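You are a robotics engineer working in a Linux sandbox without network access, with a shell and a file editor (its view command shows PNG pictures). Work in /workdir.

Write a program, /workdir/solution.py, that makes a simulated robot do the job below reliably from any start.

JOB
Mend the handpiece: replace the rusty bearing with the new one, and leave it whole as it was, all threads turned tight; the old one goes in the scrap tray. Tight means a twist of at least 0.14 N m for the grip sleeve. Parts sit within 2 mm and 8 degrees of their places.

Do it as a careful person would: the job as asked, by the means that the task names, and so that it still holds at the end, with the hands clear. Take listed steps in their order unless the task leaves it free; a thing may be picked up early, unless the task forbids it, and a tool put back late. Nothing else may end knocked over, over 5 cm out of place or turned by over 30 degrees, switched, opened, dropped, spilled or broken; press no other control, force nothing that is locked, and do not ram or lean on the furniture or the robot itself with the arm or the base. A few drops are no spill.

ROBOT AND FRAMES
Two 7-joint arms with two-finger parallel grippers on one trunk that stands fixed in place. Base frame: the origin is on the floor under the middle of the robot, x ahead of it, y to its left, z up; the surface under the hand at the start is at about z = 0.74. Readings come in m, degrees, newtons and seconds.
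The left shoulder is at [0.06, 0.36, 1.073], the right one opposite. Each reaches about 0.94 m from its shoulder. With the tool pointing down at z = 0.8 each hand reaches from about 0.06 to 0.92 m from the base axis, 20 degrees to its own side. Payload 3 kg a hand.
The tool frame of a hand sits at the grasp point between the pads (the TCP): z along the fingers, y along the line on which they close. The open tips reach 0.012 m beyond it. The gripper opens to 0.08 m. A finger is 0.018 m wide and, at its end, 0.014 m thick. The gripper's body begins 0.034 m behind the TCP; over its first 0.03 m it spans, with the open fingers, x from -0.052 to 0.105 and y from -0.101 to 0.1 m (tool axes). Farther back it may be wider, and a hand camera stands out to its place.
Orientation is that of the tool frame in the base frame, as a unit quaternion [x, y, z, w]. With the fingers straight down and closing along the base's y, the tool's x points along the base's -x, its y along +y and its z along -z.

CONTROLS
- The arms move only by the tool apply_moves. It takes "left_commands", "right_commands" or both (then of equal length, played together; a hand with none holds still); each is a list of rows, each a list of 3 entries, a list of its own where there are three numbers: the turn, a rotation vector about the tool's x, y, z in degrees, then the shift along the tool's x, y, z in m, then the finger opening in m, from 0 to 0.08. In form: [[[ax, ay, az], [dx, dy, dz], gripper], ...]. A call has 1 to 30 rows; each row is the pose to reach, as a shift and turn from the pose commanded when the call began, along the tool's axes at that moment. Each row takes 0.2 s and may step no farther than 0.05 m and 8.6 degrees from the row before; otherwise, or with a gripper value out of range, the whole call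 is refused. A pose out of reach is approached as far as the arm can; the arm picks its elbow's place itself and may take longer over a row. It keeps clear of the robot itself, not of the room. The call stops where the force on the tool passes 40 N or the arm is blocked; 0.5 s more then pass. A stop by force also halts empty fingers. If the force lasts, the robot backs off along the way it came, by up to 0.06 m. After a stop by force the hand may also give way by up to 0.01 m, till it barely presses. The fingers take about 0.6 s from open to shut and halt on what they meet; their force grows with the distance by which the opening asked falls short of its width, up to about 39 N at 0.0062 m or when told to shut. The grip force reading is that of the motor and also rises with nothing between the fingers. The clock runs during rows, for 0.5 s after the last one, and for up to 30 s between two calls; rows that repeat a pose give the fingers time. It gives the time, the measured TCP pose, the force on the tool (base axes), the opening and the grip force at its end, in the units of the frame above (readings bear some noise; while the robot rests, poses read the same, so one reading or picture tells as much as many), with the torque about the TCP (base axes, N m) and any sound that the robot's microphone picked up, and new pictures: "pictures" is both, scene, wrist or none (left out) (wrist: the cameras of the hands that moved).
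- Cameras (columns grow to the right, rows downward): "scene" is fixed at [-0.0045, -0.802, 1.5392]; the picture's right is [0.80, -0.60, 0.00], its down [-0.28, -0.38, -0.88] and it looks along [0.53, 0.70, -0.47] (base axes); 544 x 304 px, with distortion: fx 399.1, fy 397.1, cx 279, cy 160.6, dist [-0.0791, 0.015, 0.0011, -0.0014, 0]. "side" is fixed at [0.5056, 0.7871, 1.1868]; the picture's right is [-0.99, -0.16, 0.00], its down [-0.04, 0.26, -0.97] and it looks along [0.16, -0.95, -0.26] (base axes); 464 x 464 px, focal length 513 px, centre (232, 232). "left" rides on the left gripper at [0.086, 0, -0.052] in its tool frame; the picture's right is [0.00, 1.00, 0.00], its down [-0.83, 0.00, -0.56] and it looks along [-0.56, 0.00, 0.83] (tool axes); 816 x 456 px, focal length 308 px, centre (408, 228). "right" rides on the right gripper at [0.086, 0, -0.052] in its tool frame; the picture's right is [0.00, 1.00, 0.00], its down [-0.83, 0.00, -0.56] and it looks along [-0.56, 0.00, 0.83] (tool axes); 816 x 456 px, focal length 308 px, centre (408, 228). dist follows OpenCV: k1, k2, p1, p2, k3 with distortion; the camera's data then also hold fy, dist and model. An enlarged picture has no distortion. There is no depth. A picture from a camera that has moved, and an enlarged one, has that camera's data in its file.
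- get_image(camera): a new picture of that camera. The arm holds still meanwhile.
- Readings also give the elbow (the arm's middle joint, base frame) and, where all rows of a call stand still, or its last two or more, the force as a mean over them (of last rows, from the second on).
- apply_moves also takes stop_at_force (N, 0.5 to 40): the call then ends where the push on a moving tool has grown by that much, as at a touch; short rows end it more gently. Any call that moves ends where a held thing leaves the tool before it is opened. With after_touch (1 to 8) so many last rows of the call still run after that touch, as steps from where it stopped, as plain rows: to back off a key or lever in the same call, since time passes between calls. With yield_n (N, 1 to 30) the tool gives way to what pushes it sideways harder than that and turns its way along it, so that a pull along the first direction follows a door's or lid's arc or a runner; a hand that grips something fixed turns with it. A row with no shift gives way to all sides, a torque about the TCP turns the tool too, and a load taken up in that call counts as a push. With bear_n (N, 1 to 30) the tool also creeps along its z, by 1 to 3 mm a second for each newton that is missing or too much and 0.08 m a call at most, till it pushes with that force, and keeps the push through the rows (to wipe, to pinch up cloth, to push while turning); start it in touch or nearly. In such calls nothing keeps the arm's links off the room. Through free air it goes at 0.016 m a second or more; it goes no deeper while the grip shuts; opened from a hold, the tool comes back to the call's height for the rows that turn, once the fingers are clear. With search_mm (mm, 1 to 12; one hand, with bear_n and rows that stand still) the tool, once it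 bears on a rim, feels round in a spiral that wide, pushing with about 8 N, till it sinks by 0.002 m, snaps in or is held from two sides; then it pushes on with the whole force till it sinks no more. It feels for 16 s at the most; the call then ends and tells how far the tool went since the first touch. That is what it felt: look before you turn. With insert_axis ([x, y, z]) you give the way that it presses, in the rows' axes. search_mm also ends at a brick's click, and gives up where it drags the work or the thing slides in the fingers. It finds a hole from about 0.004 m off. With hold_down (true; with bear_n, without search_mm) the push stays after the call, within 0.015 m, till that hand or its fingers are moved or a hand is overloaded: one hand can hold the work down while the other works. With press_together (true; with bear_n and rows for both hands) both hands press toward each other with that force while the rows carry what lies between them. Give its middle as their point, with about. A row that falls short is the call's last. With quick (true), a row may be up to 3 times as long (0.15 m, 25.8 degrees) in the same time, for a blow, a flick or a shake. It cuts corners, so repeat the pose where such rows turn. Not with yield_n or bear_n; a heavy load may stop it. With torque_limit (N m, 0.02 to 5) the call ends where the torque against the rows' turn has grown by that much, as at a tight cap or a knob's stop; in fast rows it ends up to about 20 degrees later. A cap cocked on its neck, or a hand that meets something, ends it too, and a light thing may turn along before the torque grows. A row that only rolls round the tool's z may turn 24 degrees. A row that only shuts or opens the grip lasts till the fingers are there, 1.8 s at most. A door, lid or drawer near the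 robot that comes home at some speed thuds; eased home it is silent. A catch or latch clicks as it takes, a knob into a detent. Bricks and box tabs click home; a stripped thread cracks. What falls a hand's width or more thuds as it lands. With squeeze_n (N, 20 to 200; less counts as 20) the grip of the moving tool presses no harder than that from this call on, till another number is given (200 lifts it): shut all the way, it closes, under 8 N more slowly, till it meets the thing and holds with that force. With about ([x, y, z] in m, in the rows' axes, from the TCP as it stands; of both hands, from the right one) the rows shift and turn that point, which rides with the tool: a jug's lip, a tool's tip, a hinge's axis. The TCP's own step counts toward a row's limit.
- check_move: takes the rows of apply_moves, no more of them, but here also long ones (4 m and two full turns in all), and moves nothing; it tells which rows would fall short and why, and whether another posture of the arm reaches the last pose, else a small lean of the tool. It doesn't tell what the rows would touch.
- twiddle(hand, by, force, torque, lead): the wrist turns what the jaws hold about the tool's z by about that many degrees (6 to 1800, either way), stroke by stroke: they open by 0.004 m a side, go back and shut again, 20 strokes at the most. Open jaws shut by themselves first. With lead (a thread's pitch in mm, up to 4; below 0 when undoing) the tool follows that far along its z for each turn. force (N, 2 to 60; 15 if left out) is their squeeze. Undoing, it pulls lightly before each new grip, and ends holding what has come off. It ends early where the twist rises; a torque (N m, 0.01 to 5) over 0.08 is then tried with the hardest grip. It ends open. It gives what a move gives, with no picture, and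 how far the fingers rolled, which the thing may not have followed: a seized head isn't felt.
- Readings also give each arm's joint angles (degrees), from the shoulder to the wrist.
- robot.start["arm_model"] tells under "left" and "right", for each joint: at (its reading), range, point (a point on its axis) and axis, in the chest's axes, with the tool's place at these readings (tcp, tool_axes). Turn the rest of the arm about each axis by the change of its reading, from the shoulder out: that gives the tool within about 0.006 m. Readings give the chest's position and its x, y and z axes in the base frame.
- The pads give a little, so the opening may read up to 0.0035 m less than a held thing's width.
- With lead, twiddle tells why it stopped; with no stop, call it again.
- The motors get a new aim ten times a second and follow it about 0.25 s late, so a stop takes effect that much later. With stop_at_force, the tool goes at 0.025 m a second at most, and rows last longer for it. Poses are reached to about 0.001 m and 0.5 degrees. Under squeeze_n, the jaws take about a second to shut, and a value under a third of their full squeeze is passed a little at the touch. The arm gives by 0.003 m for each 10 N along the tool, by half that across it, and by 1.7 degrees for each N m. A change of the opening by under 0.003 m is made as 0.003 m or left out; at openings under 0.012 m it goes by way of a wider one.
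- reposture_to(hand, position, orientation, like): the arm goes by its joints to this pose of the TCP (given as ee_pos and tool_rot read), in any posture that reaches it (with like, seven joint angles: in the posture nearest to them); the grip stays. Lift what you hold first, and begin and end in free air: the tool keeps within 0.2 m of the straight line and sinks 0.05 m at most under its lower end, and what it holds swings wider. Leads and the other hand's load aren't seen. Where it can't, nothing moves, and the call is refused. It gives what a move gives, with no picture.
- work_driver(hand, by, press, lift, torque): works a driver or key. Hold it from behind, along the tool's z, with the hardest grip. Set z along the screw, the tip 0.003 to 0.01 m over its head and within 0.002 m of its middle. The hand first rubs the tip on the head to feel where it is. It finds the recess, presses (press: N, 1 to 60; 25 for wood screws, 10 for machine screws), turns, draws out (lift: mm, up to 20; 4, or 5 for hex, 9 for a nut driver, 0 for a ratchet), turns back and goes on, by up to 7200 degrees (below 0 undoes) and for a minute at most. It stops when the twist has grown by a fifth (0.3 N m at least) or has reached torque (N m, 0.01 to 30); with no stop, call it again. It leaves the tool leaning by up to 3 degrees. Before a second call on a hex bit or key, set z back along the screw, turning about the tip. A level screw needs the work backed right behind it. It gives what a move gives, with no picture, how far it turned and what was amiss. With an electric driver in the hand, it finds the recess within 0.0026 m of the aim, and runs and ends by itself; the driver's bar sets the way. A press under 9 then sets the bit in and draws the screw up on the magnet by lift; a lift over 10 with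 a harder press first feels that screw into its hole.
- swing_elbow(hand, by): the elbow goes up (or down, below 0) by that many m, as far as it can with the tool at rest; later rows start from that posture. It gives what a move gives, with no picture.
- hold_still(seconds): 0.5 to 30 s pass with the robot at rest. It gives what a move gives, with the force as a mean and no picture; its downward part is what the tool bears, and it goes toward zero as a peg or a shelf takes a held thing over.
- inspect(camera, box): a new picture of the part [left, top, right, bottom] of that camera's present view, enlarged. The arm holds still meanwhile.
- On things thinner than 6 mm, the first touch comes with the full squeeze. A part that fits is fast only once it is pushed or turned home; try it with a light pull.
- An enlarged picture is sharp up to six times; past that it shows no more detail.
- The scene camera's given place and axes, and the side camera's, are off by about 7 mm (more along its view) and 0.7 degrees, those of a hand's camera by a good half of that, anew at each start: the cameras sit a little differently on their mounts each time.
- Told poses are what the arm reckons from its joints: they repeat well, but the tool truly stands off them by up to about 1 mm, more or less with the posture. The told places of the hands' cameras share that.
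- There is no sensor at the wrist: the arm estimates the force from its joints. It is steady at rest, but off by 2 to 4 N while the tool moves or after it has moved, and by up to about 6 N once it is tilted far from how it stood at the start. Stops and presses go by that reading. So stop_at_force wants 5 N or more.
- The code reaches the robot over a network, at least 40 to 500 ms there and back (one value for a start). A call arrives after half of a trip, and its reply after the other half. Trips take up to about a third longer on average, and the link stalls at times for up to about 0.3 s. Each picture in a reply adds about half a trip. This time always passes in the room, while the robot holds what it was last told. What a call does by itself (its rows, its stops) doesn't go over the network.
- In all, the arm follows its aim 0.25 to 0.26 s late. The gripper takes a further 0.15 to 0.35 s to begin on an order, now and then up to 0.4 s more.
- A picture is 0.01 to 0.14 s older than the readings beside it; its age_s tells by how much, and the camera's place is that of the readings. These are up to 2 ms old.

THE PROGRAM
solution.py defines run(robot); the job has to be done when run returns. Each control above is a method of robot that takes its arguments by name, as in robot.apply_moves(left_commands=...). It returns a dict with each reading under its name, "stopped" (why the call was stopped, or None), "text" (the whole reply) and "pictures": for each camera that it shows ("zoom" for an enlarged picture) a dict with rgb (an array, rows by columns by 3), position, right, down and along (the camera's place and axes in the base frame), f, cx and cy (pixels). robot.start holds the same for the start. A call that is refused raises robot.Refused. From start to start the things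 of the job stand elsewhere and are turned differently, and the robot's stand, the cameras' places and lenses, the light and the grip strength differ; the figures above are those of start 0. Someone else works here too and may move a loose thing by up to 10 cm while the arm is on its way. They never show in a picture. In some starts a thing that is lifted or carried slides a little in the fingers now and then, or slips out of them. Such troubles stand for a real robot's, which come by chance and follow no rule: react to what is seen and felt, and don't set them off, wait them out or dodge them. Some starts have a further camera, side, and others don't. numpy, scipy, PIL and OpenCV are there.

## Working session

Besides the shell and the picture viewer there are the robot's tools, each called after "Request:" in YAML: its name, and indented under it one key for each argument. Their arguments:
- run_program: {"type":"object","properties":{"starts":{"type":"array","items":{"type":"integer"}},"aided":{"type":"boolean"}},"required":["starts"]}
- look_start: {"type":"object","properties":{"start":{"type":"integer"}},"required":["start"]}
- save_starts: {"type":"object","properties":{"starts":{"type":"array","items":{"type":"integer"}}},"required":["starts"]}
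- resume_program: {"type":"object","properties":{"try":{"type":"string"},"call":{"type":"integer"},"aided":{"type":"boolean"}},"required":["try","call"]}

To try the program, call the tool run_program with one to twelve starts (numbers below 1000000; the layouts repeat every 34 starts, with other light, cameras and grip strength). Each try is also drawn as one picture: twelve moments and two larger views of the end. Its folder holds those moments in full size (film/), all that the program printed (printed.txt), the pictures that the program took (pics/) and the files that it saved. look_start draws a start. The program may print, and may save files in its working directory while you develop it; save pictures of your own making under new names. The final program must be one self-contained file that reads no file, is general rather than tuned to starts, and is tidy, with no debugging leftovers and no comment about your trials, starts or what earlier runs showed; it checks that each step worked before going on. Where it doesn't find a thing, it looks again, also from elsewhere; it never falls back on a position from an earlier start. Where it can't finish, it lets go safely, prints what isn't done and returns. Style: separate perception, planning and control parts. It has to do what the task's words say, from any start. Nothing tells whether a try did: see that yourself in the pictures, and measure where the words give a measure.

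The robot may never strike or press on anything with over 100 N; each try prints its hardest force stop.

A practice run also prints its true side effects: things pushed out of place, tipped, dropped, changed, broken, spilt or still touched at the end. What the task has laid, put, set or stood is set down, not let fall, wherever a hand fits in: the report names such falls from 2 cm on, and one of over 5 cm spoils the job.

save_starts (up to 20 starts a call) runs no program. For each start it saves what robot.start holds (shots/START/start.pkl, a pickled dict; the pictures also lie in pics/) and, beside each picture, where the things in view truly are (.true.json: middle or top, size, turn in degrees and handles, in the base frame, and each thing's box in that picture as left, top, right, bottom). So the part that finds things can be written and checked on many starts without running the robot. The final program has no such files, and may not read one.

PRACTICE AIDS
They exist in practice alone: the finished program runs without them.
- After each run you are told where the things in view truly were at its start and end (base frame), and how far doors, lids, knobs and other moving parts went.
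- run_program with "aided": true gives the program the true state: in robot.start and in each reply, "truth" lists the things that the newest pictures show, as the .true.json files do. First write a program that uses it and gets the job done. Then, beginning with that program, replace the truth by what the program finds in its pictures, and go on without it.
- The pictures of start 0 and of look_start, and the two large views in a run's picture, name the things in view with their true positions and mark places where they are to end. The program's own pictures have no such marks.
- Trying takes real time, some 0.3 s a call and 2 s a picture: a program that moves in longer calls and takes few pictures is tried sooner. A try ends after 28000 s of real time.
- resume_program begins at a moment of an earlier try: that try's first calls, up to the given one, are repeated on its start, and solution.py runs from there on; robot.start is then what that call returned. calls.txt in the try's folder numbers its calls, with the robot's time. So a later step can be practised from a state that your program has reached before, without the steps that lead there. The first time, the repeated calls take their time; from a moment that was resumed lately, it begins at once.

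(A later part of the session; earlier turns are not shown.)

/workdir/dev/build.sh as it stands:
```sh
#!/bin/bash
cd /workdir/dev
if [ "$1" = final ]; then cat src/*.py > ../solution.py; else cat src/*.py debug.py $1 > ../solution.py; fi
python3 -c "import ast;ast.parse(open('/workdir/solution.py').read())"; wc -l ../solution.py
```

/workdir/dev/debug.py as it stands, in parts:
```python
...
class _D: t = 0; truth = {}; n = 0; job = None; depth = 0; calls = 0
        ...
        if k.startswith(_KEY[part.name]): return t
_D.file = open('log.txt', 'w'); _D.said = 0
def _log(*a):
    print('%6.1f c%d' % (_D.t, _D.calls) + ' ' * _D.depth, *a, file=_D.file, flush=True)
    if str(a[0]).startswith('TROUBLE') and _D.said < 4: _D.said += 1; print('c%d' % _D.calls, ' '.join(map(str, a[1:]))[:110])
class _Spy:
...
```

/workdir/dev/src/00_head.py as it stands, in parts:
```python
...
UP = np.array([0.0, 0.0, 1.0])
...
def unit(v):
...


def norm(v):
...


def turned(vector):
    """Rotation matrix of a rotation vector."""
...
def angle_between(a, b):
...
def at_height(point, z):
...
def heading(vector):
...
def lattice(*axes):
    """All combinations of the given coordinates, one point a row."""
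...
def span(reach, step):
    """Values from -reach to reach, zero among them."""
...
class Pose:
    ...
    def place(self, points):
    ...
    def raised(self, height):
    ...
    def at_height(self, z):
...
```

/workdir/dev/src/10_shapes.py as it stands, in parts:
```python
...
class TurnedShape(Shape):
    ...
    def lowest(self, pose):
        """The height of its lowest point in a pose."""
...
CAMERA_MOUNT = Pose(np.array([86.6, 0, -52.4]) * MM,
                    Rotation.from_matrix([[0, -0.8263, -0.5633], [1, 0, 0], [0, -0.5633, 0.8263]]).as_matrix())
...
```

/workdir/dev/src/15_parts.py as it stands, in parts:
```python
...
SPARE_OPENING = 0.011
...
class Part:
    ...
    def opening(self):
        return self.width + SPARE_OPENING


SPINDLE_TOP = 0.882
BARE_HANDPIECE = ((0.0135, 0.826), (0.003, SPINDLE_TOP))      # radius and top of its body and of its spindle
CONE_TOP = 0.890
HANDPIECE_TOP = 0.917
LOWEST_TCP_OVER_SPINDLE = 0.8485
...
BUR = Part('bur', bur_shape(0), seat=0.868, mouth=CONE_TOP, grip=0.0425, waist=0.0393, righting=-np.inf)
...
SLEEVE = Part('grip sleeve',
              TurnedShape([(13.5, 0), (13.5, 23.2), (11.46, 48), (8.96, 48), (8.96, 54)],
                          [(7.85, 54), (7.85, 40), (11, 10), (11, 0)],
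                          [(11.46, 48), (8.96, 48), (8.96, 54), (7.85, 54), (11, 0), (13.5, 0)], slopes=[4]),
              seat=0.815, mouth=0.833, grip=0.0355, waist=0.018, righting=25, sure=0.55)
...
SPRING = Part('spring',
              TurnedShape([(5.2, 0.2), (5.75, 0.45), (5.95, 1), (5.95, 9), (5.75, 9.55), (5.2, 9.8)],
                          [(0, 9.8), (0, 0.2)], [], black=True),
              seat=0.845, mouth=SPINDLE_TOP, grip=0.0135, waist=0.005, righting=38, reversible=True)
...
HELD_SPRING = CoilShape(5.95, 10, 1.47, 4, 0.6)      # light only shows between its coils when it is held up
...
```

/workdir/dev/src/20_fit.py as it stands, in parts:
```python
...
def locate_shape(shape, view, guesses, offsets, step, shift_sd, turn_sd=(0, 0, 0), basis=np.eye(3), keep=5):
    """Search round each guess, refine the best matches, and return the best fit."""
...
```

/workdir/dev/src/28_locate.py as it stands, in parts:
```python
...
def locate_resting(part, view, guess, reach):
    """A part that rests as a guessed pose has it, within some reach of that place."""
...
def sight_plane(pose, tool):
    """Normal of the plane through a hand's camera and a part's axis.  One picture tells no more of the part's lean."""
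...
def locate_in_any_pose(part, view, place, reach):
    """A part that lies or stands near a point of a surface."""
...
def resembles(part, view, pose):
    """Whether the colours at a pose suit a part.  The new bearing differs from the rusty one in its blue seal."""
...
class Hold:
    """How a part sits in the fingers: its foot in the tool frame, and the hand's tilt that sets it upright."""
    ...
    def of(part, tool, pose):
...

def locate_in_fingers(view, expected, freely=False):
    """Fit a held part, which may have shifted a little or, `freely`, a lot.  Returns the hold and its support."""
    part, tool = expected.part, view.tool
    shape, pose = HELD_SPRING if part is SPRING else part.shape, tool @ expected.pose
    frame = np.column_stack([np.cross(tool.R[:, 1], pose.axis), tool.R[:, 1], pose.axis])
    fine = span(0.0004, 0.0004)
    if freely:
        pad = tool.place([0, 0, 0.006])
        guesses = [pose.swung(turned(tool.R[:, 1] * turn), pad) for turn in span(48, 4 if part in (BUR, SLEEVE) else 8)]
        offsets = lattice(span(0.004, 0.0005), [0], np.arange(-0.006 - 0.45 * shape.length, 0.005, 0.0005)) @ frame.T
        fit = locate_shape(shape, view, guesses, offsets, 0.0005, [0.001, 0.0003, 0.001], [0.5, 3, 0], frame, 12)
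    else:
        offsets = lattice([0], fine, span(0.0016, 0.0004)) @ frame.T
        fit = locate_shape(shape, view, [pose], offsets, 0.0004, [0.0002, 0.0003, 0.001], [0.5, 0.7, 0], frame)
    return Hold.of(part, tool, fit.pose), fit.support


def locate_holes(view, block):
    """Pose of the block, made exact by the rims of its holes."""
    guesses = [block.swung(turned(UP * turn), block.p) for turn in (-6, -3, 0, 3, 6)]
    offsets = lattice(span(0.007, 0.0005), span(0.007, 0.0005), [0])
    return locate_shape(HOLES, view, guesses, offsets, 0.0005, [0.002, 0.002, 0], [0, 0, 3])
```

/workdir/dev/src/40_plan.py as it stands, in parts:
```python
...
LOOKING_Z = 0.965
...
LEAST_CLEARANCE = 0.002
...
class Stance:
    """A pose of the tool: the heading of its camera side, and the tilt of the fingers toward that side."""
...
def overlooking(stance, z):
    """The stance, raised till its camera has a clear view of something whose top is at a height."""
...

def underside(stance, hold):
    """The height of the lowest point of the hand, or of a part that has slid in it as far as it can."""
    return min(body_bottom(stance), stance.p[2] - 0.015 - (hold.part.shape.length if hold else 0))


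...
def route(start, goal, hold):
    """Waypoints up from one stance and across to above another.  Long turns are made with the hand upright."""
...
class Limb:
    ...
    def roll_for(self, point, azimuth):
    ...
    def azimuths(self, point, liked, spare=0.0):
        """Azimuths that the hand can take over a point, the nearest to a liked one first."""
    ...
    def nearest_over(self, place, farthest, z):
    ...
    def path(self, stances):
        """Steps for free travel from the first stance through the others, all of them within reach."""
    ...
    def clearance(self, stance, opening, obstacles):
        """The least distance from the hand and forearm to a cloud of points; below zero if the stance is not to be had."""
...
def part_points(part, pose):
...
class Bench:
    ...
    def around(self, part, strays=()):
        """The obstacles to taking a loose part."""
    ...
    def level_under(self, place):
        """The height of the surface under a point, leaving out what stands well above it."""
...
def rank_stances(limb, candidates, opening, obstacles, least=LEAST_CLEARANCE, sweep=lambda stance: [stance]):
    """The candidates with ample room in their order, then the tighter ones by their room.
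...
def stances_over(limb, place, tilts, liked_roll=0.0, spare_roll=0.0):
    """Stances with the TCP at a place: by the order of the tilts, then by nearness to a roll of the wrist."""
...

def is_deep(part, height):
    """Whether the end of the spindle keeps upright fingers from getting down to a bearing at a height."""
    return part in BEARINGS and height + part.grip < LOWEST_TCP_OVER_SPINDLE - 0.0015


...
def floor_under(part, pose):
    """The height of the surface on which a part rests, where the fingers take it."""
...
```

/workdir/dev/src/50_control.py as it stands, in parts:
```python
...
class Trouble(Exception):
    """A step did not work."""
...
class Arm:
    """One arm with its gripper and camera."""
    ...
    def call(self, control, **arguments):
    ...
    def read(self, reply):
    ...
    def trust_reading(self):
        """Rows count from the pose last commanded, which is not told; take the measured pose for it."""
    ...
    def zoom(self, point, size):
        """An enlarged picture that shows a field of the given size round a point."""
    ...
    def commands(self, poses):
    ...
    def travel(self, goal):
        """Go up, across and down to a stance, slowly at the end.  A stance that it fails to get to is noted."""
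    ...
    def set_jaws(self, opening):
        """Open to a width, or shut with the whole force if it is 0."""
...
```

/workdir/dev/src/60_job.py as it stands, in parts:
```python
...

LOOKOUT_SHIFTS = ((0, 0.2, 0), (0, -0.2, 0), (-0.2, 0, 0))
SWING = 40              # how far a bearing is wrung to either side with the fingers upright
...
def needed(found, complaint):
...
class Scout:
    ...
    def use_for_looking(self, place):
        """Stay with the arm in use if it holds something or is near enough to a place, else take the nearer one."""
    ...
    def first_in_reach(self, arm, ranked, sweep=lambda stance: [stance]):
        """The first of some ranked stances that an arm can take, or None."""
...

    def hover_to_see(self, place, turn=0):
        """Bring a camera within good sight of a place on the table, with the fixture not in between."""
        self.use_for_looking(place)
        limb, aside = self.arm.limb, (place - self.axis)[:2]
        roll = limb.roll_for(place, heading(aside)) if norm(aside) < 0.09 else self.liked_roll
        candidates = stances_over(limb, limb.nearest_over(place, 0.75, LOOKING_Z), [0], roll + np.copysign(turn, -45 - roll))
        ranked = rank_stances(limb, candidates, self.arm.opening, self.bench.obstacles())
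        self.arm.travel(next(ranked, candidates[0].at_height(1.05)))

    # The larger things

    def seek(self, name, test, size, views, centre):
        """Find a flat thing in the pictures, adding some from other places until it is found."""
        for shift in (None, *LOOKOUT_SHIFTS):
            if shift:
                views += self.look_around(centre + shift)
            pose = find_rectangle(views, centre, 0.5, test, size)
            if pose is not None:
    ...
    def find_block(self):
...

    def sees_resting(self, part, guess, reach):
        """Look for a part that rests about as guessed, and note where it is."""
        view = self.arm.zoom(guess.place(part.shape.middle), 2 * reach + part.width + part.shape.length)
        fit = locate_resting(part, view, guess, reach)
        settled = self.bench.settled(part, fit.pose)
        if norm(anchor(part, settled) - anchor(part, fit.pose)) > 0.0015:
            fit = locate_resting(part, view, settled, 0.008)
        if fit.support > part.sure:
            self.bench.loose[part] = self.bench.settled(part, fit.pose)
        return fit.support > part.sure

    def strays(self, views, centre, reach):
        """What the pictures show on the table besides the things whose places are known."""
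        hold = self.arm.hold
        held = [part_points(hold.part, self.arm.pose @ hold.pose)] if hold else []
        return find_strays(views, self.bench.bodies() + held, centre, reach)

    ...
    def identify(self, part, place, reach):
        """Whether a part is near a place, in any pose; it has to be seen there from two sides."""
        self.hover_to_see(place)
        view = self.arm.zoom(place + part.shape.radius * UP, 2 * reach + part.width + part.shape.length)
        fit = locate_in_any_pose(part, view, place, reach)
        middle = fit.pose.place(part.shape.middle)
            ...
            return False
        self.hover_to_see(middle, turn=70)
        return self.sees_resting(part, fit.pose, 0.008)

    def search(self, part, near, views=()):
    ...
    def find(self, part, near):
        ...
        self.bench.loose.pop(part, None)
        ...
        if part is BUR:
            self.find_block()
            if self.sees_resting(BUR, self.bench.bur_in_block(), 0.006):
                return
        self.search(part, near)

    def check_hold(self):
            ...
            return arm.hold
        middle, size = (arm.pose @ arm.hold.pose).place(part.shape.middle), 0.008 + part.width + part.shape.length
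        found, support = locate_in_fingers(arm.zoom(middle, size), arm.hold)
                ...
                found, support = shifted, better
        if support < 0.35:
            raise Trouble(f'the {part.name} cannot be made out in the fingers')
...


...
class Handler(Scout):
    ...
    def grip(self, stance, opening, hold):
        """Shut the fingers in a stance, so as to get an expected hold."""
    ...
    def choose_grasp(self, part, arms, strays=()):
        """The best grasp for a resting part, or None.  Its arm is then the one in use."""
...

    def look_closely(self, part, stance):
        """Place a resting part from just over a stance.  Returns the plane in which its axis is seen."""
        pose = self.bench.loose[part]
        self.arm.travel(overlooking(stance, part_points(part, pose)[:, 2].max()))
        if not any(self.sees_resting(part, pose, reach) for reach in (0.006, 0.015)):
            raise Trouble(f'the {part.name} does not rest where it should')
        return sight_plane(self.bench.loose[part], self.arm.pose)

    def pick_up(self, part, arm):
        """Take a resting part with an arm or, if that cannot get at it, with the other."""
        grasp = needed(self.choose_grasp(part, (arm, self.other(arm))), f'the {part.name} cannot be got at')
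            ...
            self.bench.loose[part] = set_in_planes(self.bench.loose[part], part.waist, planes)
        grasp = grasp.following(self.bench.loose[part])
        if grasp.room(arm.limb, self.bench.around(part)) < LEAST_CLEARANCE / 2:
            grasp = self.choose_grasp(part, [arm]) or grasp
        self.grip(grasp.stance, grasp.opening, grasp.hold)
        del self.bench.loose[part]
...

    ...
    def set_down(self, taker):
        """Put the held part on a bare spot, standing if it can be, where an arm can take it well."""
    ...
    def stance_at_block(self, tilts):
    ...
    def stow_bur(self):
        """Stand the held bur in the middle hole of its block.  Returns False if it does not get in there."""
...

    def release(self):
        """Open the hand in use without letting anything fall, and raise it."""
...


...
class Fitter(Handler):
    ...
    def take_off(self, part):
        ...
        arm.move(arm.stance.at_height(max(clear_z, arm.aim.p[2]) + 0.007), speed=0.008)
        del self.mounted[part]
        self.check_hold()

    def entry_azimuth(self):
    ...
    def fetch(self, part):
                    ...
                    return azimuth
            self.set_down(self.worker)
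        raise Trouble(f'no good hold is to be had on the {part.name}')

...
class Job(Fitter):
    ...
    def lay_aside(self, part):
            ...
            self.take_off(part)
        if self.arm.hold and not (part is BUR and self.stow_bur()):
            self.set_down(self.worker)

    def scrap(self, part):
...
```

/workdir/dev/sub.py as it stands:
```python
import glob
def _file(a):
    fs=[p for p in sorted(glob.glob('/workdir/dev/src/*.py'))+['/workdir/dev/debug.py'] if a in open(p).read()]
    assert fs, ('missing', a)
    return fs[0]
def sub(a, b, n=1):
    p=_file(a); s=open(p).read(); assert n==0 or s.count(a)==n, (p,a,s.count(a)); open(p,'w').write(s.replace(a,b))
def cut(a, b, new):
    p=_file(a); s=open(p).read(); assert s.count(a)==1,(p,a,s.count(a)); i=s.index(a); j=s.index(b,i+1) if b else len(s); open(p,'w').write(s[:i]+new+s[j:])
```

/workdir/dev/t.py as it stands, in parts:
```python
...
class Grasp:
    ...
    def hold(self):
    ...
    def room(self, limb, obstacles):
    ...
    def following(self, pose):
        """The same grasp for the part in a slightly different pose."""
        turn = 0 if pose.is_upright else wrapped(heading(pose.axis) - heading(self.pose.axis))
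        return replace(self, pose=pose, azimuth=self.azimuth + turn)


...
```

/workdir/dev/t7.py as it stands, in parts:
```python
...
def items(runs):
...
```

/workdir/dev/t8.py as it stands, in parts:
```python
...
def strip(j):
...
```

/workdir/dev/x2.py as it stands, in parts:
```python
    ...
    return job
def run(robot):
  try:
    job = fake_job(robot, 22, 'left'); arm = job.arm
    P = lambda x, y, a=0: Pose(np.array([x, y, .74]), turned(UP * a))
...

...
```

```bash
cd /workdir/dev; cat > e.py <<'EOF'
from sub import *
cut('def locate_in_fingers(', 'def locate_holes', '''def locate_in_fingers(view, expected, slid=False, turn=0):
    """Fit a held part that may have slid far and turned by up to an angle.  Returns the hold and its support."""
    part, tool = expected.part, view.tool
    shape, pose = HELD_SPRING if part is SPRING else part.shape, tool @ expected.pose
    frame = np.column_stack([np.cross(tool.R[:, 1], pose.axis), tool.R[:, 1], pose.axis])
    if slid:
        pad = tool.place([0, 0, 0.006])
        guesses = [pose.swung(turned(tool.R[:, 1] * angle), pad) for angle in span(turn, 4 if part is SLEEVE else 8)]
        offsets = lattice(span(0.004, 0.0005), [0], np.arange(-0.012, 0.005, 0.0005)) @ frame.T
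        fit = locate_shape(shape, view, guesses, offsets, 0.0005, [0.001, 0.0003, 0.001], [0.5, 0.7 + turn / 20, 0], frame, 12)
    else:
        offsets = lattice([0], span(0.0004, 0.0004), span(0.0016, 0.0004)) @ frame.T
        fit = locate_shape(shape, view, [pose], offsets, 0.0004, [0.0002, 0.0003, 0.001], [0.5, 0.7, 0], frame)
    return Hold.of(part, tool, fit.pose), fit.support


''')
cut('''        middle, size = (arm.pose @ arm.hold.pose)''', '''        if support < 0.35:''', '''        middle = (arm.pose @ arm.hold.pose).place(part.shape.middle)
        found, support = locate_in_fingers(arm.zoom(middle, part.field(0.004)), arm.hold)
        if support < CLEAR_SUPPORT:
            view = arm.zoom(middle - 0.005 * UP, part.field(0.012))
            slid, better = locate_in_fingers(view, arm.hold, slid=True)
            if better > support + 0.06:
                found, support = slid, better
            if support < CLEAR_SUPPORT - 0.15 and part is not BUR:      # the bur looks alike at many tilts
                swung, better = locate_in_fingers(view, arm.hold, slid=True, turn=48)
                if better > CLEAR_SUPPORT:
                    found, support = swung, better
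''')
sub('''        return self.width + SPARE_OPENING

''', '''        return self.width + SPARE_OPENING

    def field(self, reach):
        """The size of a picture that shows the part in any pose, within some reach of its middle."""
        return self.width + self.shape.length + 2 * reach

''')
sub('''LOOKOUT_SHIFTS = ''', '''CLEAR_SUPPORT = 0.72    # a fit with less support than this is checked against other poses
LOOKOUT_SHIFTS = ''')
cut('''    def sees_resting(self''', '''        settled = self.bench.settled''', '''    def sees_resting(self, part, guess, reach):
        """Look for a part that rests about as guessed, and note where it is."""
        middle = guess.place(part.shape.middle)
        view = self.arm.zoom(middle, part.field(reach))
        fit = locate_resting(part, view, guess, reach)
        if fit.support < CLEAR_SUPPORT and not (part is BUR and guess.is_upright):
            wider = self.arm.zoom(middle, part.field(0.018))
            other = locate_in_any_pose(part, wider, at_height(middle, floor_under(part, guess)), 0.018)
            if other.support > fit.support + 0.08 and self.may_be(part, wider, other):
                view, fit = wider, other
''')
sub('''    def strays(self, views, centre, reach):''', '''    def may_be(self, part, view, fit):
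        """Whether a fit is likely to be of a certain part, and not of another thing."""
        middle = fit.pose.place(part.shape.middle)
        taken = any(norm(pose.place(other.shape.middle) - middle) < 0.008
                    for other, pose in self.bench.loose.items() if other is not part)
        return not taken and fit.support > part.sure and resembles(part, view, fit.pose)

    def strays(self, views, centre, reach):''')
cut('''        view = self.arm.zoom(place + part.shape.radius * UP''', '''        return self.sees_resting(part, fit.pose, 0.008)''', '''        view = self.arm.zoom(place + part.shape.radius * UP, part.field(reach))
        fit = locate_in_any_pose(part, view, place, reach)
        if not self.may_be(part, view, fit):
            return False
        self.hover_to_see(fit.pose.place(part.shape.middle), turn=70)
''')
cut('''    def hover_to_see(self''', '''    # The larger things''', '''    def hover_to_see(self, place, turn=0):
        """Bring a camera within good sight of a place on the table, with nothing in between."""
        self.use_for_looking(place)
        limb, aside, obstacles = self.arm.limb, (place - self.axis)[:2], self.bench.obstacles()
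        roll = limb.roll_for(place, heading(aside)) if norm(aside) < 0.09 else self.liked_roll
        roll += np.copysign(turn, -45 - roll)
        candidates = sorted(stances_over(limb, limb.nearest_over(place, 0.75, LOOKING_Z), [0], roll),
                            key=lambda stance: is_hidden(place, stance, obstacles))
        self.arm.travel(next(rank_stances(limb, candidates, self.arm.opening, obstacles), candidates[0].at_height(1.05)))

''')
sub('''def underside(stance, hold):''', '''def is_hidden(target, stance, obstacles):
    """Whether some of a cloud of points stand between the hand's camera and a target."""
    ray = (stance.pose @ CAMERA_MOUNT).p - target
    along = (obstacles - target) @ unit(ray)
    aside = np.linalg.norm(np.cross(obstacles - target, unit(ray)), axis=1)
    return bool(((along > 0.015) & (along < norm(ray)) & (aside < 0.009)).any())


def underside(stance, hold):''')
sub('''def is_deep(part, height):''', '''def lookouts(limb, part, pose, stance, obstacles):
    """Stances just over a resting part from which the camera sees it, the most like a given one first."""
    middle, top = pose.place(part.shape.middle), part_points(part, pose)[:, 2].max()
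    others = [Stance(middle, azimuth) for azimuth in limb.azimuths(middle, stance.azimuth)]
    candidates = (overlooking(other, top).raised(rise) for rise in (0, 0.04, 0.08) for other in (stance, *others))
    return (lookout for lookout in candidates if not is_hidden(middle, lookout, obstacles)
            and limb.clearance(lookout, part.opening, obstacles) > LEAST_CLEARANCE)


def is_deep(part, height):''')
cut('''    def look_closely(self''', '''    def pick_up(self''', '''    def look_closely(self, part, stance):
        """Place a resting part from just over a stance.  Returns the plane in which its axis is seen."""
        arm, pose = self.arm, self.bench.loose[part]
        lookout = self.first_in_reach(arm, lookouts(arm.limb, part, pose, stance, self.bench.obstacles(part)))
        arm.travel(lookout or overlooking(stance, part_points(part, pose)[:, 2].max()))
        if not self.sees_resting(part, pose, 0.006):
            raise Trouble(f'the {part.name} does not rest where it should')
        return sight_plane(self.bench.loose[part], arm.pose)

''')
cut('''        grasp = grasp.following(self.bench.loose[part])''', '''        self.grip(grasp.stance, grasp.opening''', '''        grasp = grasp.following(self.bench.loose[part])
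        if grasp is None or grasp.room(arm.limb, self.bench.around(part)) < LEAST_CLEARANCE / 2:
            grasp = needed(self.choose_grasp(part, [arm]), f'the {part.name} cannot be got at')
''')
sub('''        """The same grasp for the part in a slightly different pose."""
''', '''        """The same grasp for the part in a slightly different pose; None if the pose is quite another."""
        if angle_between(pose.axis, self.pose.axis) > 20:
            return None
''')
sub('''    def release(self):''', '''    def put_away(self, part):
        if not (part is BUR and self.stow_bur()):
            self.set_down(self.worker)

    def release(self):''')
sub('''        if self.arm.hold and not (part is BUR and self.stow_bur()):
            self.set_down(self.worker)
''', '''        if self.arm.hold:
            self.put_away(part)
''')
sub('''                self.set_down(self.worker)
                raise Trouble(f'the {part.name} does not go onto''', '''                self.put_away(part)
                raise Trouble(f'the {part.name} does not go onto''')
sub('''                del self.mounted[part]
                raise Trouble(f'the {part.name} has gone down''', '''                del self.mounted[part]
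                self.put_away(part)
                raise Trouble(f'the {part.name} has gone down''')
sub('''        self.find_block()
        stance = self.stance_at_block([arm.hold.tilt])
        if stance is None:
            return False
''', '''        if arm is not self.worker or not arm.hold.is_sound:
            return False
        self.find_block()
        stance = self.stance_at_block([arm.hold.tilt])
        if stance is None:
            return False
''')
EOF
python3 e.py && python3 undef.py; grep -n "stance_aside\|aside" src/60_job.py
```

```text
undefined []
unused []
unknown attrs []
long lines [562, 841, 954, 1885, 1919]
83:        limb, aside, obstacles = self.arm.limb, (place - self.axis)[:2], self.bench.obstacles()
84:        roll = limb.roll_for(place, heading(aside)) if norm(aside) < 0.09 else self.liked_roll
295:    def stance_aside(self, part, stance):
318:        aside = self.stance_aside(part, grasp.stance) if part is BUR and grasp.pose.is_upright else None
319:        planes = [self.look_closely(part, lookout) for lookout in (aside, grasp.stance) if lookout]
320:        if aside:
589:    def lay_aside(self, part):
654:        steps += [(f'take the {part.name} off', self.lay_aside, part) for part in STACK[:0:-1]]
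```

```bash
cd /workdir/dev; cat > e.py <<'EOF'
from sub import *
sub('''        if aside:
            self.bench.loose[part] = set_in_planes''', '''        if aside and norm(np.cross(*planes)) > 0.5:
            self.bench.loose[part] = set_in_planes''')
sub('''            other = locate_in_any_pose(part, wider, at_height(middle, floor_under(part, guess)), 0.018)
''', '''            level = self.bench.level_under(at_height(middle, part.shape.lowest(guess)))
            other = locate_in_any_pose(part, wider, at_height(middle, level), 0.018)
''')
sub('''def run(robot):
    _D.spy = _Spy(robot)
''', '''_D.drop_p = 0; _D.salt = 0; _D.dropped = {}; _D.most = 2; _D.parts = None
_cross = Arm.cross_to
def _cross2(s, goal):
    if _D.drop_p and s.is_loaded and _D.dropped.get(s.hold.part.name, 0) < _D.most and (not _D.parts or s.hold.part.name in _D.parts):
        steps = s.limb.path([s.stance, *route(s.stance, goal, s.hold)])
        if len(steps) > 6 and _D.rng.random() < _D.drop_p:
            k = int(_D.rng.integers(4, min(len(steps), 22) + 1)); nm = s.hold.part.name
            _D.dropped[nm] = _D.dropped.get(nm, 0) + 1
            cmd = s.commands([t.pose for t in steps[:k]]); rows = list(cmd.values())[0]
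            for r in rows[k - 3:]: r[2] = min(s.width + 0.02, 0.08)
            s.read(s.call('apply_moves', **cmd)); s.trust_reading(); s.opening = rows[-1][2]
            _log('TEST DROP', nm, 'row %d/%d' % (k, len(steps)), s.pose.p); s.set_jaws(0.0)
            e = Trouble('test drop'); e.told = 1; raise e
    return _cross(s, goal)
Arm.cross_to = _cross2
def run(robot):
    _D.spy = _Spy(robot); _D.rng = np.random.default_rng([_D.salt, int(np.sum(robot.start['pictures']['left']['rgb'], dtype=np.int64))])
''')
sub('''if str(a[0]).startswith('TROUBLE') and _D.said < 4:''', '''if str(a[0]).startswith('TROUBLE') and _D.said < _D.say:''')
sub('''_D.file = open('log.txt', 'w'); _D.said = 0''', '''_D.file = open('log.txt', 'w'); _D.said = 0; _D.say = 0''')
EOF
python3 e.py; echo "_D.drop_p = 0.3; _D.salt = 1" > x2.py; ./build.sh x2.py; python3 undef.py
cat > sm.py <<'EOF'
import glob, re, sys
for lg in sorted(sum((glob.glob('/workdir/runs/%s*/log.txt' % a) for a in sys.argv[1:]), [])):
    out = []; want = False
    for l in open(lg):
        c = l.split()[1]
        m = re.search(r'TEST DROP (.*) row', l)
        if m: out.append('%s D:%s' % (c, m.group(1).split()[-1]))
        m = re.search(r'TROUBLE in (\S+) : (.*)', l)
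        if m:
            t = m.group(2)
            t = 'SLIP' if 'held thing left' in t else re.sub(r'^the |grip |nose |where it should', '', t)[:44].strip()
            out.append('%s %s' % (c, t))
        if 'END' in l: out.append(c + ' END')
    print(lg.split('/')[-2][4:] + ':', '; '.join(out))
EOF
```

```text
2420 ../solution.py
undefined []
unused []
unknown attrs []
long lines [562, 841, 954, 1886, 1920]
```

Request:
run_program:
  starts: [68,69,70,71,72,73,74,75,76,77,78,79]
  aided: true

```text
start 68: the program ran to its end; ended at 1731 s after 891 calls; force stops 0; side effects: hp worn was dropped, not set down; picture: runs/038_start68/film.png
truly, at the start (base frame, m): bearing middle [0.598, -0.032, 0.743], turned -76.0 degrees; grip sleeve middle [0.69, 0.07, 0.842], turned -90.0 degrees; nose cone middle [0.69, 0.07, 0.877], turned -90.0 degrees; grinding bur middle [0.69, 0.07, 0.892], turned -90.0 degrees; scrap tray top [0.715, -0.128, 0.744], turned 78.0 degrees; scrap tray middle [0.715, -0.128, 0.751], turned 78.0 degrees
truly, at the end (base frame, m): bearing middle [0.69, 0.07, 0.829], turned -116.0 degrees; grip sleeve middle [0.69, 0.07, 0.842], turned -90.0 degrees; nose cone middle [0.69, 0.07, 0.877], turned -90.0 degrees; grinding bur middle [0.69, 0.07, 0.892], turned 76.0 degrees; rusty bearing middle [0.698, -0.138, 0.747], turned 25.0 degrees; scrap tray top [0.715, -0.131, 0.744], turned 78.0 degrees
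solution.py:2306: RuntimeWarning: invalid value encountered in power
  im = ((view.rgb / 255) ** 0.7 * 255).astype(np.uint8)[:, :, ::-1].copy()
solution.py:2306: RuntimeWarning: invalid value encountered in cast
  im = ((view.rgb / 255) ** 0.7 * 255).astype(np.uint8)[:, :, ::-1].copy()

start 69: the program ran to its end; ended at 1661 s after 927 calls; force stops 0; side effects: none; picture: runs/038_start69/film.png
truly, at the start (base frame, m): bearing middle [0.572, -0.107, 0.743], turned 26.0 degrees; grip sleeve middle [0.66, -0.07, 0.842], turned 90.0 degrees; nose cone middle [0.66, -0.07, 0.877], turned 90.0 degrees; grinding bur middle [0.66, -0.07, 0.892], turned 90.0 degrees; scrap tray top [0.667, 0.11, 0.744], turned -142.0 degrees; scrap tray middle [0.667, 0.11, 0.751], turned -142.0 degrees; bur block middle [0.58, -0.27, 0.75], turned 90.0 degrees
truly, at the end (base frame, m): bearing middle [0.66, -0.07, 0.829], turned 48.0 degrees; grip sleeve middle [0.66, -0.07, 0.842], turned -89.0 degrees; nose cone middle [0.66, -0.07, 0.877], turned 39.0 degrees; grinding bur middle [0.66, -0.07, 0.892], turned -133.0 degrees; rusty bearing middle [0.667, 0.109, 0.747], turned 49.0 degrees; scrap tray top [0.667, 0.11, 0.744], turned -142.0 degrees
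solution.py:2306: RuntimeWarning: invalid value encountered in power
  im = ((view.rgb / 255) ** 0.7 * 255).astype(np.uint8)[:, :, ::-1].copy()
solution.py:2306: RuntimeWarning: invalid value encountered in cast
  im = ((view.rgb / 255) ** 0.7 * 255).astype(np.uint8)[:, :, ::-1].copy()

start 70: the program ran to its end; ended at 1485 s after 802 calls; force stops 0; side effects: none; picture: runs/038_start70/film.png
truly, at the start (base frame, m): bearing middle [0.689, -0.001, 0.743], turned -58.0 degrees; grip sleeve middle [0.74, 0.12, 0.842], turned -90.0 degrees; nose cone middle [0.74, 0.12, 0.877], turned -90.0 degrees; grinding bur middle [0.74, 0.12, 0.892], turned -90.0 degrees; scrap tray top [0.784, -0.047, 0.744], turned 6.0 degrees; bur block middle [0.82, 0.32, 0.75], turned -90.0 degrees
truly, at the end (base frame, m): bearing middle [0.74, 0.12, 0.829], turned 3.0 degrees; grip sleeve middle [0.74, 0.12, 0.842], turned -88.0 degrees; nose cone middle [0.74, 0.12, 0.877], turned -91.0 degrees; grinding bur middle [0.787, 0.301, 0.742], turned 167.0 degrees; rusty bearing middle [0.793, -0.053, 0.747], turned 67.0 degrees; scrap tray top [0.784, -0.047, 0.744], turned 6.0 degrees
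solution.py:2306: RuntimeWarning: invalid value encountered in power
  im = ((view.rgb / 255) ** 0.7 * 255).astype(np.uint8)[:, :, ::-1].copy()
solution.py:2306: RuntimeWarning: invalid value encountered in cast
  im = ((view.rgb / 255) ** 0.7 * 255).astype(np.uint8)[:, :, ::-1].copy()
Gave up: the bur cannot be got at.
Not done: fit the bur; see that the rusty bearing is in the scrap tray.

start 71: the program ran to its end; ended at 1228 s after 620 calls; force stops 0; side effects: hp front on the floor; picture: runs/038_start71/film.png
truly, at the start (base frame, m): bearing middle [0.596, 0.231, 0.743], turned -161.0 degrees; grip sleeve middle [0.74, 0.17, 0.842], turned -90.0 degrees; nose cone middle [0.74, 0.17, 0.877], turned -90.0 degrees; grinding bur middle [0.74, 0.17, 0.892], turned -90.0 degrees; scrap tray top [0.75, -0.08, 0.744], turned -90.0 degrees
truly, at the end (base frame, m): bearing middle [0.74, 0.17, 0.83], turned 175.0 degrees; brass spacer middle [0.74, 0.17, 0.839], turned -86.0 degrees; preload spring middle [0.74, 0.17, 0.85], turned -80.0 degrees; grip sleeve middle [0.668, 0.305, 0.767], turned -78.0 degrees; nose cone middle [0.609, 0.125, 0.753], turned -102.0 degrees; grinding bur middle [0.806, 0.318, 0.742], turned 132.0 degrees; rusty bearing middle [0.739, -0.08, 0.747], turned 113.0 degrees; scrap tray top [0.75, -0.08, 0.744], turned -90.0 degrees
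Gave up: the front bearing cannot be got at.
Not done: fit the front bearing; fit the grip sleeve; fit the nose cone; fit the bur; see that the rusty bearing is in the scrap tray.

start 72: the program ran to its end; ended at 1636 s after 843 calls; force stops 0; side effects: none; picture: runs/038_start72/film.png
truly, at the start (base frame, m): bearing middle [0.803, -0.056, 0.743], turned -110.0 degrees; grip sleeve middle [0.79, 0.07, 0.842], turned -90.0 degrees; nose cone middle [0.79, 0.07, 0.877], turned -90.0 degrees; grinding bur middle [0.79, 0.07, 0.892], turned -90.0 degrees; scrap tray top [0.783, -0.15, 0.744], turned -164.0 degrees
truly, at the end (base frame, m): bearing middle [0.79, 0.07, 0.829], turned -165.0 degrees; grip sleeve middle [0.79, 0.07, 0.842], turned -43.0 degrees; nose cone middle [0.79, 0.07, 0.877], turned -91.0 degrees; grinding bur middle [0.79, 0.07, 0.892], turned -132.0 degrees; rusty bearing middle [0.782, -0.153, 0.747], turned -174.0 degrees; scrap tray top [0.783, -0.15, 0.744], turned -164.0 degrees

start 73: the program ran to its end; ended at 875 s after 486 calls; force stops 0; side effects: hp spring on the floor; picture: runs/038_start73/film.png
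truly, at the start (base frame, m): bearing middle [0.785, 0.2, 0.743], turned -59.0 degrees; grip sleeve middle [0.79, 0.12, 0.842], turned -90.0 degrees; nose cone middle [0.79, 0.12, 0.877], turned -90.0 degrees; grinding bur middle [0.79, 0.12, 0.892], turned -90.0 degrees; scrap tray top [0.826, -0.022, 0.744], turned -111.0 degrees
truly, at the end (base frame, m): bearing middle [0.79, 0.12, 0.83], turned 7.0 degrees; brass spacer middle [0.884, 0.282, 0.746], turned 96.0 degrees; red bearing middle [0.672, 0.27, 0.743], turned -83.0 degrees; grip sleeve middle [0.645, 0.16, 0.753], turned 32.0 degrees; nose cone middle [0.626, 0.139, 0.753], turned -88.0 degrees; grinding bur middle [0.87, 0.321, 0.769], turned 180.0 degrees; rusty bearing middle [0.83, -0.022, 0.747], turned 89.0 degrees; scrap tray top [0.826, -0.022, 0.744], turned -111.0 degrees
solution.py:2306: RuntimeWarning: invalid value encountered in power
  im = ((view.rgb / 255) ** 0.7 * 255).astype(np.uint8)[:, :, ::-1].copy()
solution.py:2306: RuntimeWarning: invalid value encountered in cast
  im = ((view.rgb / 255) ** 0.7 * 255).astype(np.uint8)[:, :, ::-1].copy()
Gave up: the spacer cannot be got at.
Not done: fit the spacer; fit the spring; fit the front bearing; fit the grip sleeve; fit the nose cone; fit the bur; see that the rusty bearing is in the scrap tray.

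start 74: the program ran to its end; ended at 1314 s after 754 calls; force stops 0; side effects: none; picture: runs/038_start74/film.png
truly, at the start (base frame, m): bearing middle [0.67, -0.036, 0.743], turned 83.0 degrees; grip sleeve middle [0.69, 0.07, 0.842], turned -90.0 degrees; nose cone middle [0.69, 0.07, 0.877], turned -90.0 degrees; grinding bur middle [0.69, 0.07, 0.892], turned -90.0 degrees; scrap tray top [0.7, -0.18, 0.744], turned -90.0 degrees; scrap tray middle [0.7, -0.18, 0.751], turned -90.0 degrees; bur block middle [0.77, 0.27, 0.75], turned -90.0 degrees
truly, at the end (base frame, m): bearing middle [0.69, 0.07, 0.829], turned 157.0 degrees; brass spacer middle [0.69, 0.07, 0.839], turned -74.0 degrees; preload spring middle [0.69, 0.07, 0.85], turned -74.0 degrees; red bearing middle [0.69, 0.07, 0.858], turned -92.0 degrees; grip sleeve middle [0.697, 0.134, 0.757], turned -156.0 degrees; nose cone middle [0.556, 0.068, 0.753], turned -102.0 degrees; grinding bur middle [0.707, 0.118, 0.747], turned -31.0 degrees; rusty bearing middle [0.696, -0.178, 0.747], turned -96.0 degrees; scrap tray top [0.7, -0.18, 0.744], turned -90.0 degrees
solution.py:2306: RuntimeWarning: invalid value encountered in power
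  im = ((view.rgb / 255) ** 0.7 * 255).astype(np.uint8)[:, :, ::-1].copy()
solution.py:2306: RuntimeWarning: invalid value encountered in cast
  im = ((view.rgb / 255) ** 0.7 * 255).astype(np.uint8)[:, :, ::-1].copy()
Gave up: the grip sleeve does not rest where it should.
Not done: fit the grip sleeve; fit the nose cone; fit the bur; see that the rusty bearing is in the scrap tray.

start 75: the program ran to its end; ended at 677 s after 374 calls; force stops 0; side effects: none; picture: runs/038_start75/film.png
truly, at the start (base frame, m): bearing middle [0.781, 0.009, 0.743], turned 73.0 degrees; grip sleeve middle [0.69, 0.17, 0.842], turned -90.0 degrees; nose cone middle [0.69, 0.17, 0.877], turned -90.0 degrees; grinding bur middle [0.69, 0.17, 0.892], turned -90.0 degrees; scrap tray top [0.653, -0.048, 0.744], turned 164.0 degrees; scrap tray middle [0.653, -0.048, 0.751], turned 164.0 degrees
truly, at the end (base frame, m): bearing middle [0.781, 0.009, 0.743], turned 73.0 degrees; brass spacer middle [0.69, 0.17, 0.839], turned -90.0 degrees; preload spring middle [0.69, 0.17, 0.85], turned -76.0 degrees; red bearing middle [0.569, 0.275, 0.743], turned -83.0 degrees; grip sleeve middle [0.658, 0.32, 0.767], turned -76.0 degrees; nose cone middle [0.554, 0.17, 0.753], turned -99.0 degrees; grinding bur middle [0.769, 0.369, 0.769], turned -75.0 degrees; rusty bearing middle [0.69, 0.17, 0.829], turned -90.0 degrees; scrap tray top [0.653, -0.048, 0.744], turned 164.0 degrees
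truly, parts that move: top case trolley drawer slides from 0 (shut) to 355 (open) mm: 0 at the start, 0 to 0 on the way, 0 at the end
solution.py:2306: RuntimeWarning: invalid value encountered in power
  im = ((view.rgb / 255) ** 0.7 * 255).astype(np.uint8)[:, :, ::-1].copy()
solution.py:2306: RuntimeWarning: invalid value encountered in cast
  im = ((view.rgb / 255) ** 0.7 * 255).astype(np.uint8)[:, :, ::-1].copy()
Gave up: the spring is nowhere to be seen.
Not done: take the spring off; take the spacer off; put the rusty bearing in the scrap tray; fit the new bearing; fit the spacer; fit the spring; fit the front bearing; fit the grip sleeve; fit the nose cone; fit the bur; see that the rusty bearing is in the scrap tray.

start 76: the program ran to its end; ended at 748 s after 382 calls; force stops 0; side effects: hp worn was dropped, not set down; picture: runs/038_start76/film.png
truly, at the start (base frame, m): bearing middle [0.88, 0.079, 0.743], turned -103.0 degrees; grip sleeve middle [0.79, 0.17, 0.842], turned -90.0 degrees; nose cone middle [0.79, 0.17, 0.877], turned -90.0 degrees; grinding bur middle [0.79, 0.17, 0.892], turned -90.0 degrees; scrap tray top [0.651, 0.085, 0.744], turned -74.0 degrees; scrap tray middle [0.651, 0.085, 0.751], turned -74.0 degrees
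truly, at the end (base frame, m): bearing middle [0.88, 0.079, 0.743], turned -103.0 degrees; brass spacer middle [0.688, 0.307, 0.746], turned -78.0 degrees; preload spring middle [0.617, 0.273, 0.745], turned -82.0 degrees; red bearing middle [0.567, 0.203, 0.743], turned -91.0 degrees; grip sleeve middle [0.632, 0.391, 0.753], turned 46.0 degrees; nose cone middle [0.657, 0.232, 0.753], turned -92.0 degrees; grinding bur middle [0.811, 0.247, 0.742], turned 18.0 degrees; rusty bearing middle [0.693, 0.113, 0.743], turned -92.0 degrees; scrap tray top [0.651, 0.085, 0.744], turned -74.0 degrees
solution.py:2306: RuntimeWarning: invalid value encountered in power
  im = ((view.rgb / 255) ** 0.7 * 255).astype(np.uint8)[:, :, ::-1].copy()
solution.py:2306: RuntimeWarning: invalid value encountered in cast
  im = ((view.rgb / 255) ** 0.7 * 255).astype(np.uint8)[:, :, ::-1].copy()
Gave up: the rusty bearing does not rest where it should.
Not done: put the rusty bearing in the scrap tray; fit the new bearing; fit the spacer; fit the spring; fit the front bearing; fit the grip sleeve; fit the nose cone; fit the bur; see that the rusty bearing is in the scrap tray.

start 77: the program ran to its end; ended at 1142 s after 654 calls; force stops 0; side effects: hp worn was dropped, not set down; picture: runs/038_start77/film.png
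truly, at the start (base frame, m): bearing middle [0.629, 0.035, 0.743], turned -139.0 degrees; grip sleeve middle [0.74, 0.07, 0.842], turned -90.0 degrees; nose cone middle [0.74, 0.07, 0.877], turned -90.0 degrees; grinding bur middle [0.74, 0.07, 0.892], turned -90.0 degrees; scrap tray top [0.666, -0.078, 0.744], turned 125.0 degrees
truly, at the end (base frame, m): bearing middle [0.74, 0.07, 0.829], turned -141.0 degrees; grip sleeve middle [0.74, 0.07, 0.842], turned -92.0 degrees; nose cone middle [0.74, 0.07, 0.877], turned -97.0 degrees; grinding bur middle [0.74, 0.07, 0.892], turned 106.0 degrees; rusty bearing middle [0.665, -0.085, 0.747], turned -9.0 degrees; scrap tray top [0.666, -0.078, 0.744], turned 125.0 degrees
solution.py:2306: RuntimeWarning: invalid value encountered in power
  im = ((view.rgb / 255) ** 0.7 * 255).astype(np.uint8)[:, :, ::-1].copy()
solution.py:2306: RuntimeWarning: invalid value encountered in cast
  im = ((view.rgb / 255) ** 0.7 * 255).astype(np.uint8)[:, :, ::-1].copy()

start 78: the program ran to its end; ended at 1524 s after 732 calls; force stops 0; side effects: none; picture: runs/038_start78/film.png
truly, at the start (base frame, m): bearing middle [0.743, -0.027, 0.743], turned -113.0 degrees; grip sleeve middle [0.74, 0.07, 0.842], turned -90.0 degrees; nose cone middle [0.74, 0.07, 0.877], turned -90.0 degrees; grinding bur middle [0.74, 0.07, 0.892], turned -90.0 degrees; scrap tray top [0.747, -0.114, 0.744], turned -26.0 degrees; scrap tray middle [0.747, -0.114, 0.751], turned -26.0 degrees
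truly, at the end (base frame, m): bearing middle [0.74, 0.07, 0.829], turned 179.0 degrees; grip sleeve middle [0.74, 0.07, 0.842], turned -91.0 degrees; nose cone middle [0.74, 0.07, 0.877], turned -92.0 degrees; grinding bur middle [0.74, 0.07, 0.892], turned 4.0 degrees; rusty bearing middle [0.74, -0.117, 0.747], turned -140.0 degrees; scrap tray top [0.747, -0.114, 0.744], turned -26.0 degrees
solution.py:2306: RuntimeWarning: invalid value encountered in power
  im = ((view.rgb / 255) ** 0.7 * 255).astype(np.uint8)[:, :, ::-1].copy()
solution.py:2306: RuntimeWarning: invalid value encountered in cast
  im = ((view.rgb / 255) ** 0.7 * 255).astype(np.uint8)[:, :, ::-1].copy()

start 79: the program ran to its end; ended at 1308 s after 648 calls; force stops 0; side effects: none; picture: runs/038_start79/film.png
truly, at the start (base frame, m): bearing middle [0.651, -0.051, 0.743], turned 38.0 degrees; grip sleeve middle [0.74, 0.07, 0.842], turned -90.0 degrees; nose cone middle [0.74, 0.07, 0.877], turned -90.0 degrees; grinding bur middle [0.74, 0.07, 0.892], turned -90.0 degrees; scrap tray top [0.718, -0.133, 0.744], turned -83.0 degrees
truly, at the end (base frame, m): bearing middle [0.74, 0.07, 0.829], turned 44.0 degrees; grip sleeve middle [0.74, 0.07, 0.842], turned -91.0 degrees; nose cone middle [0.74, 0.07, 0.877], turned -92.0 degrees; grinding bur middle [0.74, 0.07, 0.892], turned 76.0 degrees; rusty bearing middle [0.714, -0.134, 0.747], turned 119.0 degrees; scrap tray top [0.718, -0.134, 0.744], turned -82.0 degrees
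```

```bash
cd /workdir; sed -i 's/im = ((view.rgb \/ 255) \*\* 0.7/im = ((abs(view.rgb) \/ 255) ** 0.7/' dev/debug.py; python3 dev/sm.py 038
```

```text
start68: c79 D:cone; c226 D:bearing; c410 D:spring; c470 D:bearing; c638 D:bur; c663 D:bur; c804 bur has gone down beside its place; c891 END
start69: c42 D:bur; c72 D:cone; c262 D:bearing; c333 D:spacer; c357 D:spacer; c432 spring cannot be made out in the fingers; c435 spring cannot be made out in the fingers; c528 D:spring; c615 D:spring; c927 END
start70: c139 SLIP; c257 D:bearing; c394 SLIP; c448 D:bearing; c473 D:bearing; c667 D:bur; c707 D:bur; c725 bur cannot be got at; c740 bur cannot be got at; c755 bur cannot be got at; c769 bur cannot be got at; c784 bur cannot be got at; c799 bur cannot be got at; c802 END
start71: c45 D:bur; c135 D:bearing; c447 front bearing cannot be got at; c470 front bearing cannot be got at; c493 front bearing cannot be got at; c516 front bearing cannot be got at; c539 front bearing cannot be got at; c567 front bearing cannot be got at; c590 front bearing cannot be got at; c617 front bearing cannot be got at; c620 END
start72: c47 D:bur; c75 D:cone; c99 sleeve cannot be made out in the fingers; c100 SLIP; c112 SLIP; c325 SLIP; c370 new bearing does not rest; c502 D:spring; c716 left hand cannot get to [0.626 0.152 0.814]; c746 D:bur; c843 END
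start73: c109 D:sleeve; c162 D:spring; c186 D:spacer; c393 D:spacer; c424 spacer cannot be got at; c434 spacer cannot be got at; c443 spacer cannot be got at; c455 spacer cannot be got at; c464 spacer cannot be got at; c474 spacer cannot be got at; c483 spacer cannot be got at; c486 END
start74: c42 D:bur; c114 D:sleeve; c145 SLIP; c238 D:bearing; c266 D:bearing; c319 D:bearing; c403 spacer does not rest; c462 D:spring; c487 D:spring; c603 sleeve does not rest; c637 sleeve does not rest; c656 sleeve does not rest; c675 sleeve does not rest; c694 sleeve does not rest; c713 sleeve does not rest; c732 sleeve does not rest; c751 sleeve does not rest; c754 END
start75: c163 D:spring; c370 spring is nowhere to be seen; c374 END
start76: c48 D:bur; c109 D:sleeve; c175 D:spring; c245 D:bearing; c266 rusty bearing does not rest; c285 rusty bearing does not rest; c304 rusty bearing does not rest; c322 rusty bearing does not rest; c341 rusty bearing does not rest; c360 rusty bearing does not rest; c379 rusty bearing does not rest; c382 END
start77: c165 D:spring; c234 D:bearing; c525 D:bur; c588 bur does not rest; c654 END
start78: c45 D:bur; c342 D:spring; c378 spring cannot be got at; c732 END
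start79: c42 D:bur; c181 D:spacer; c528 left hand cannot get to [0.597 0.076 0.814]; c559 D:bur; c648 END
```

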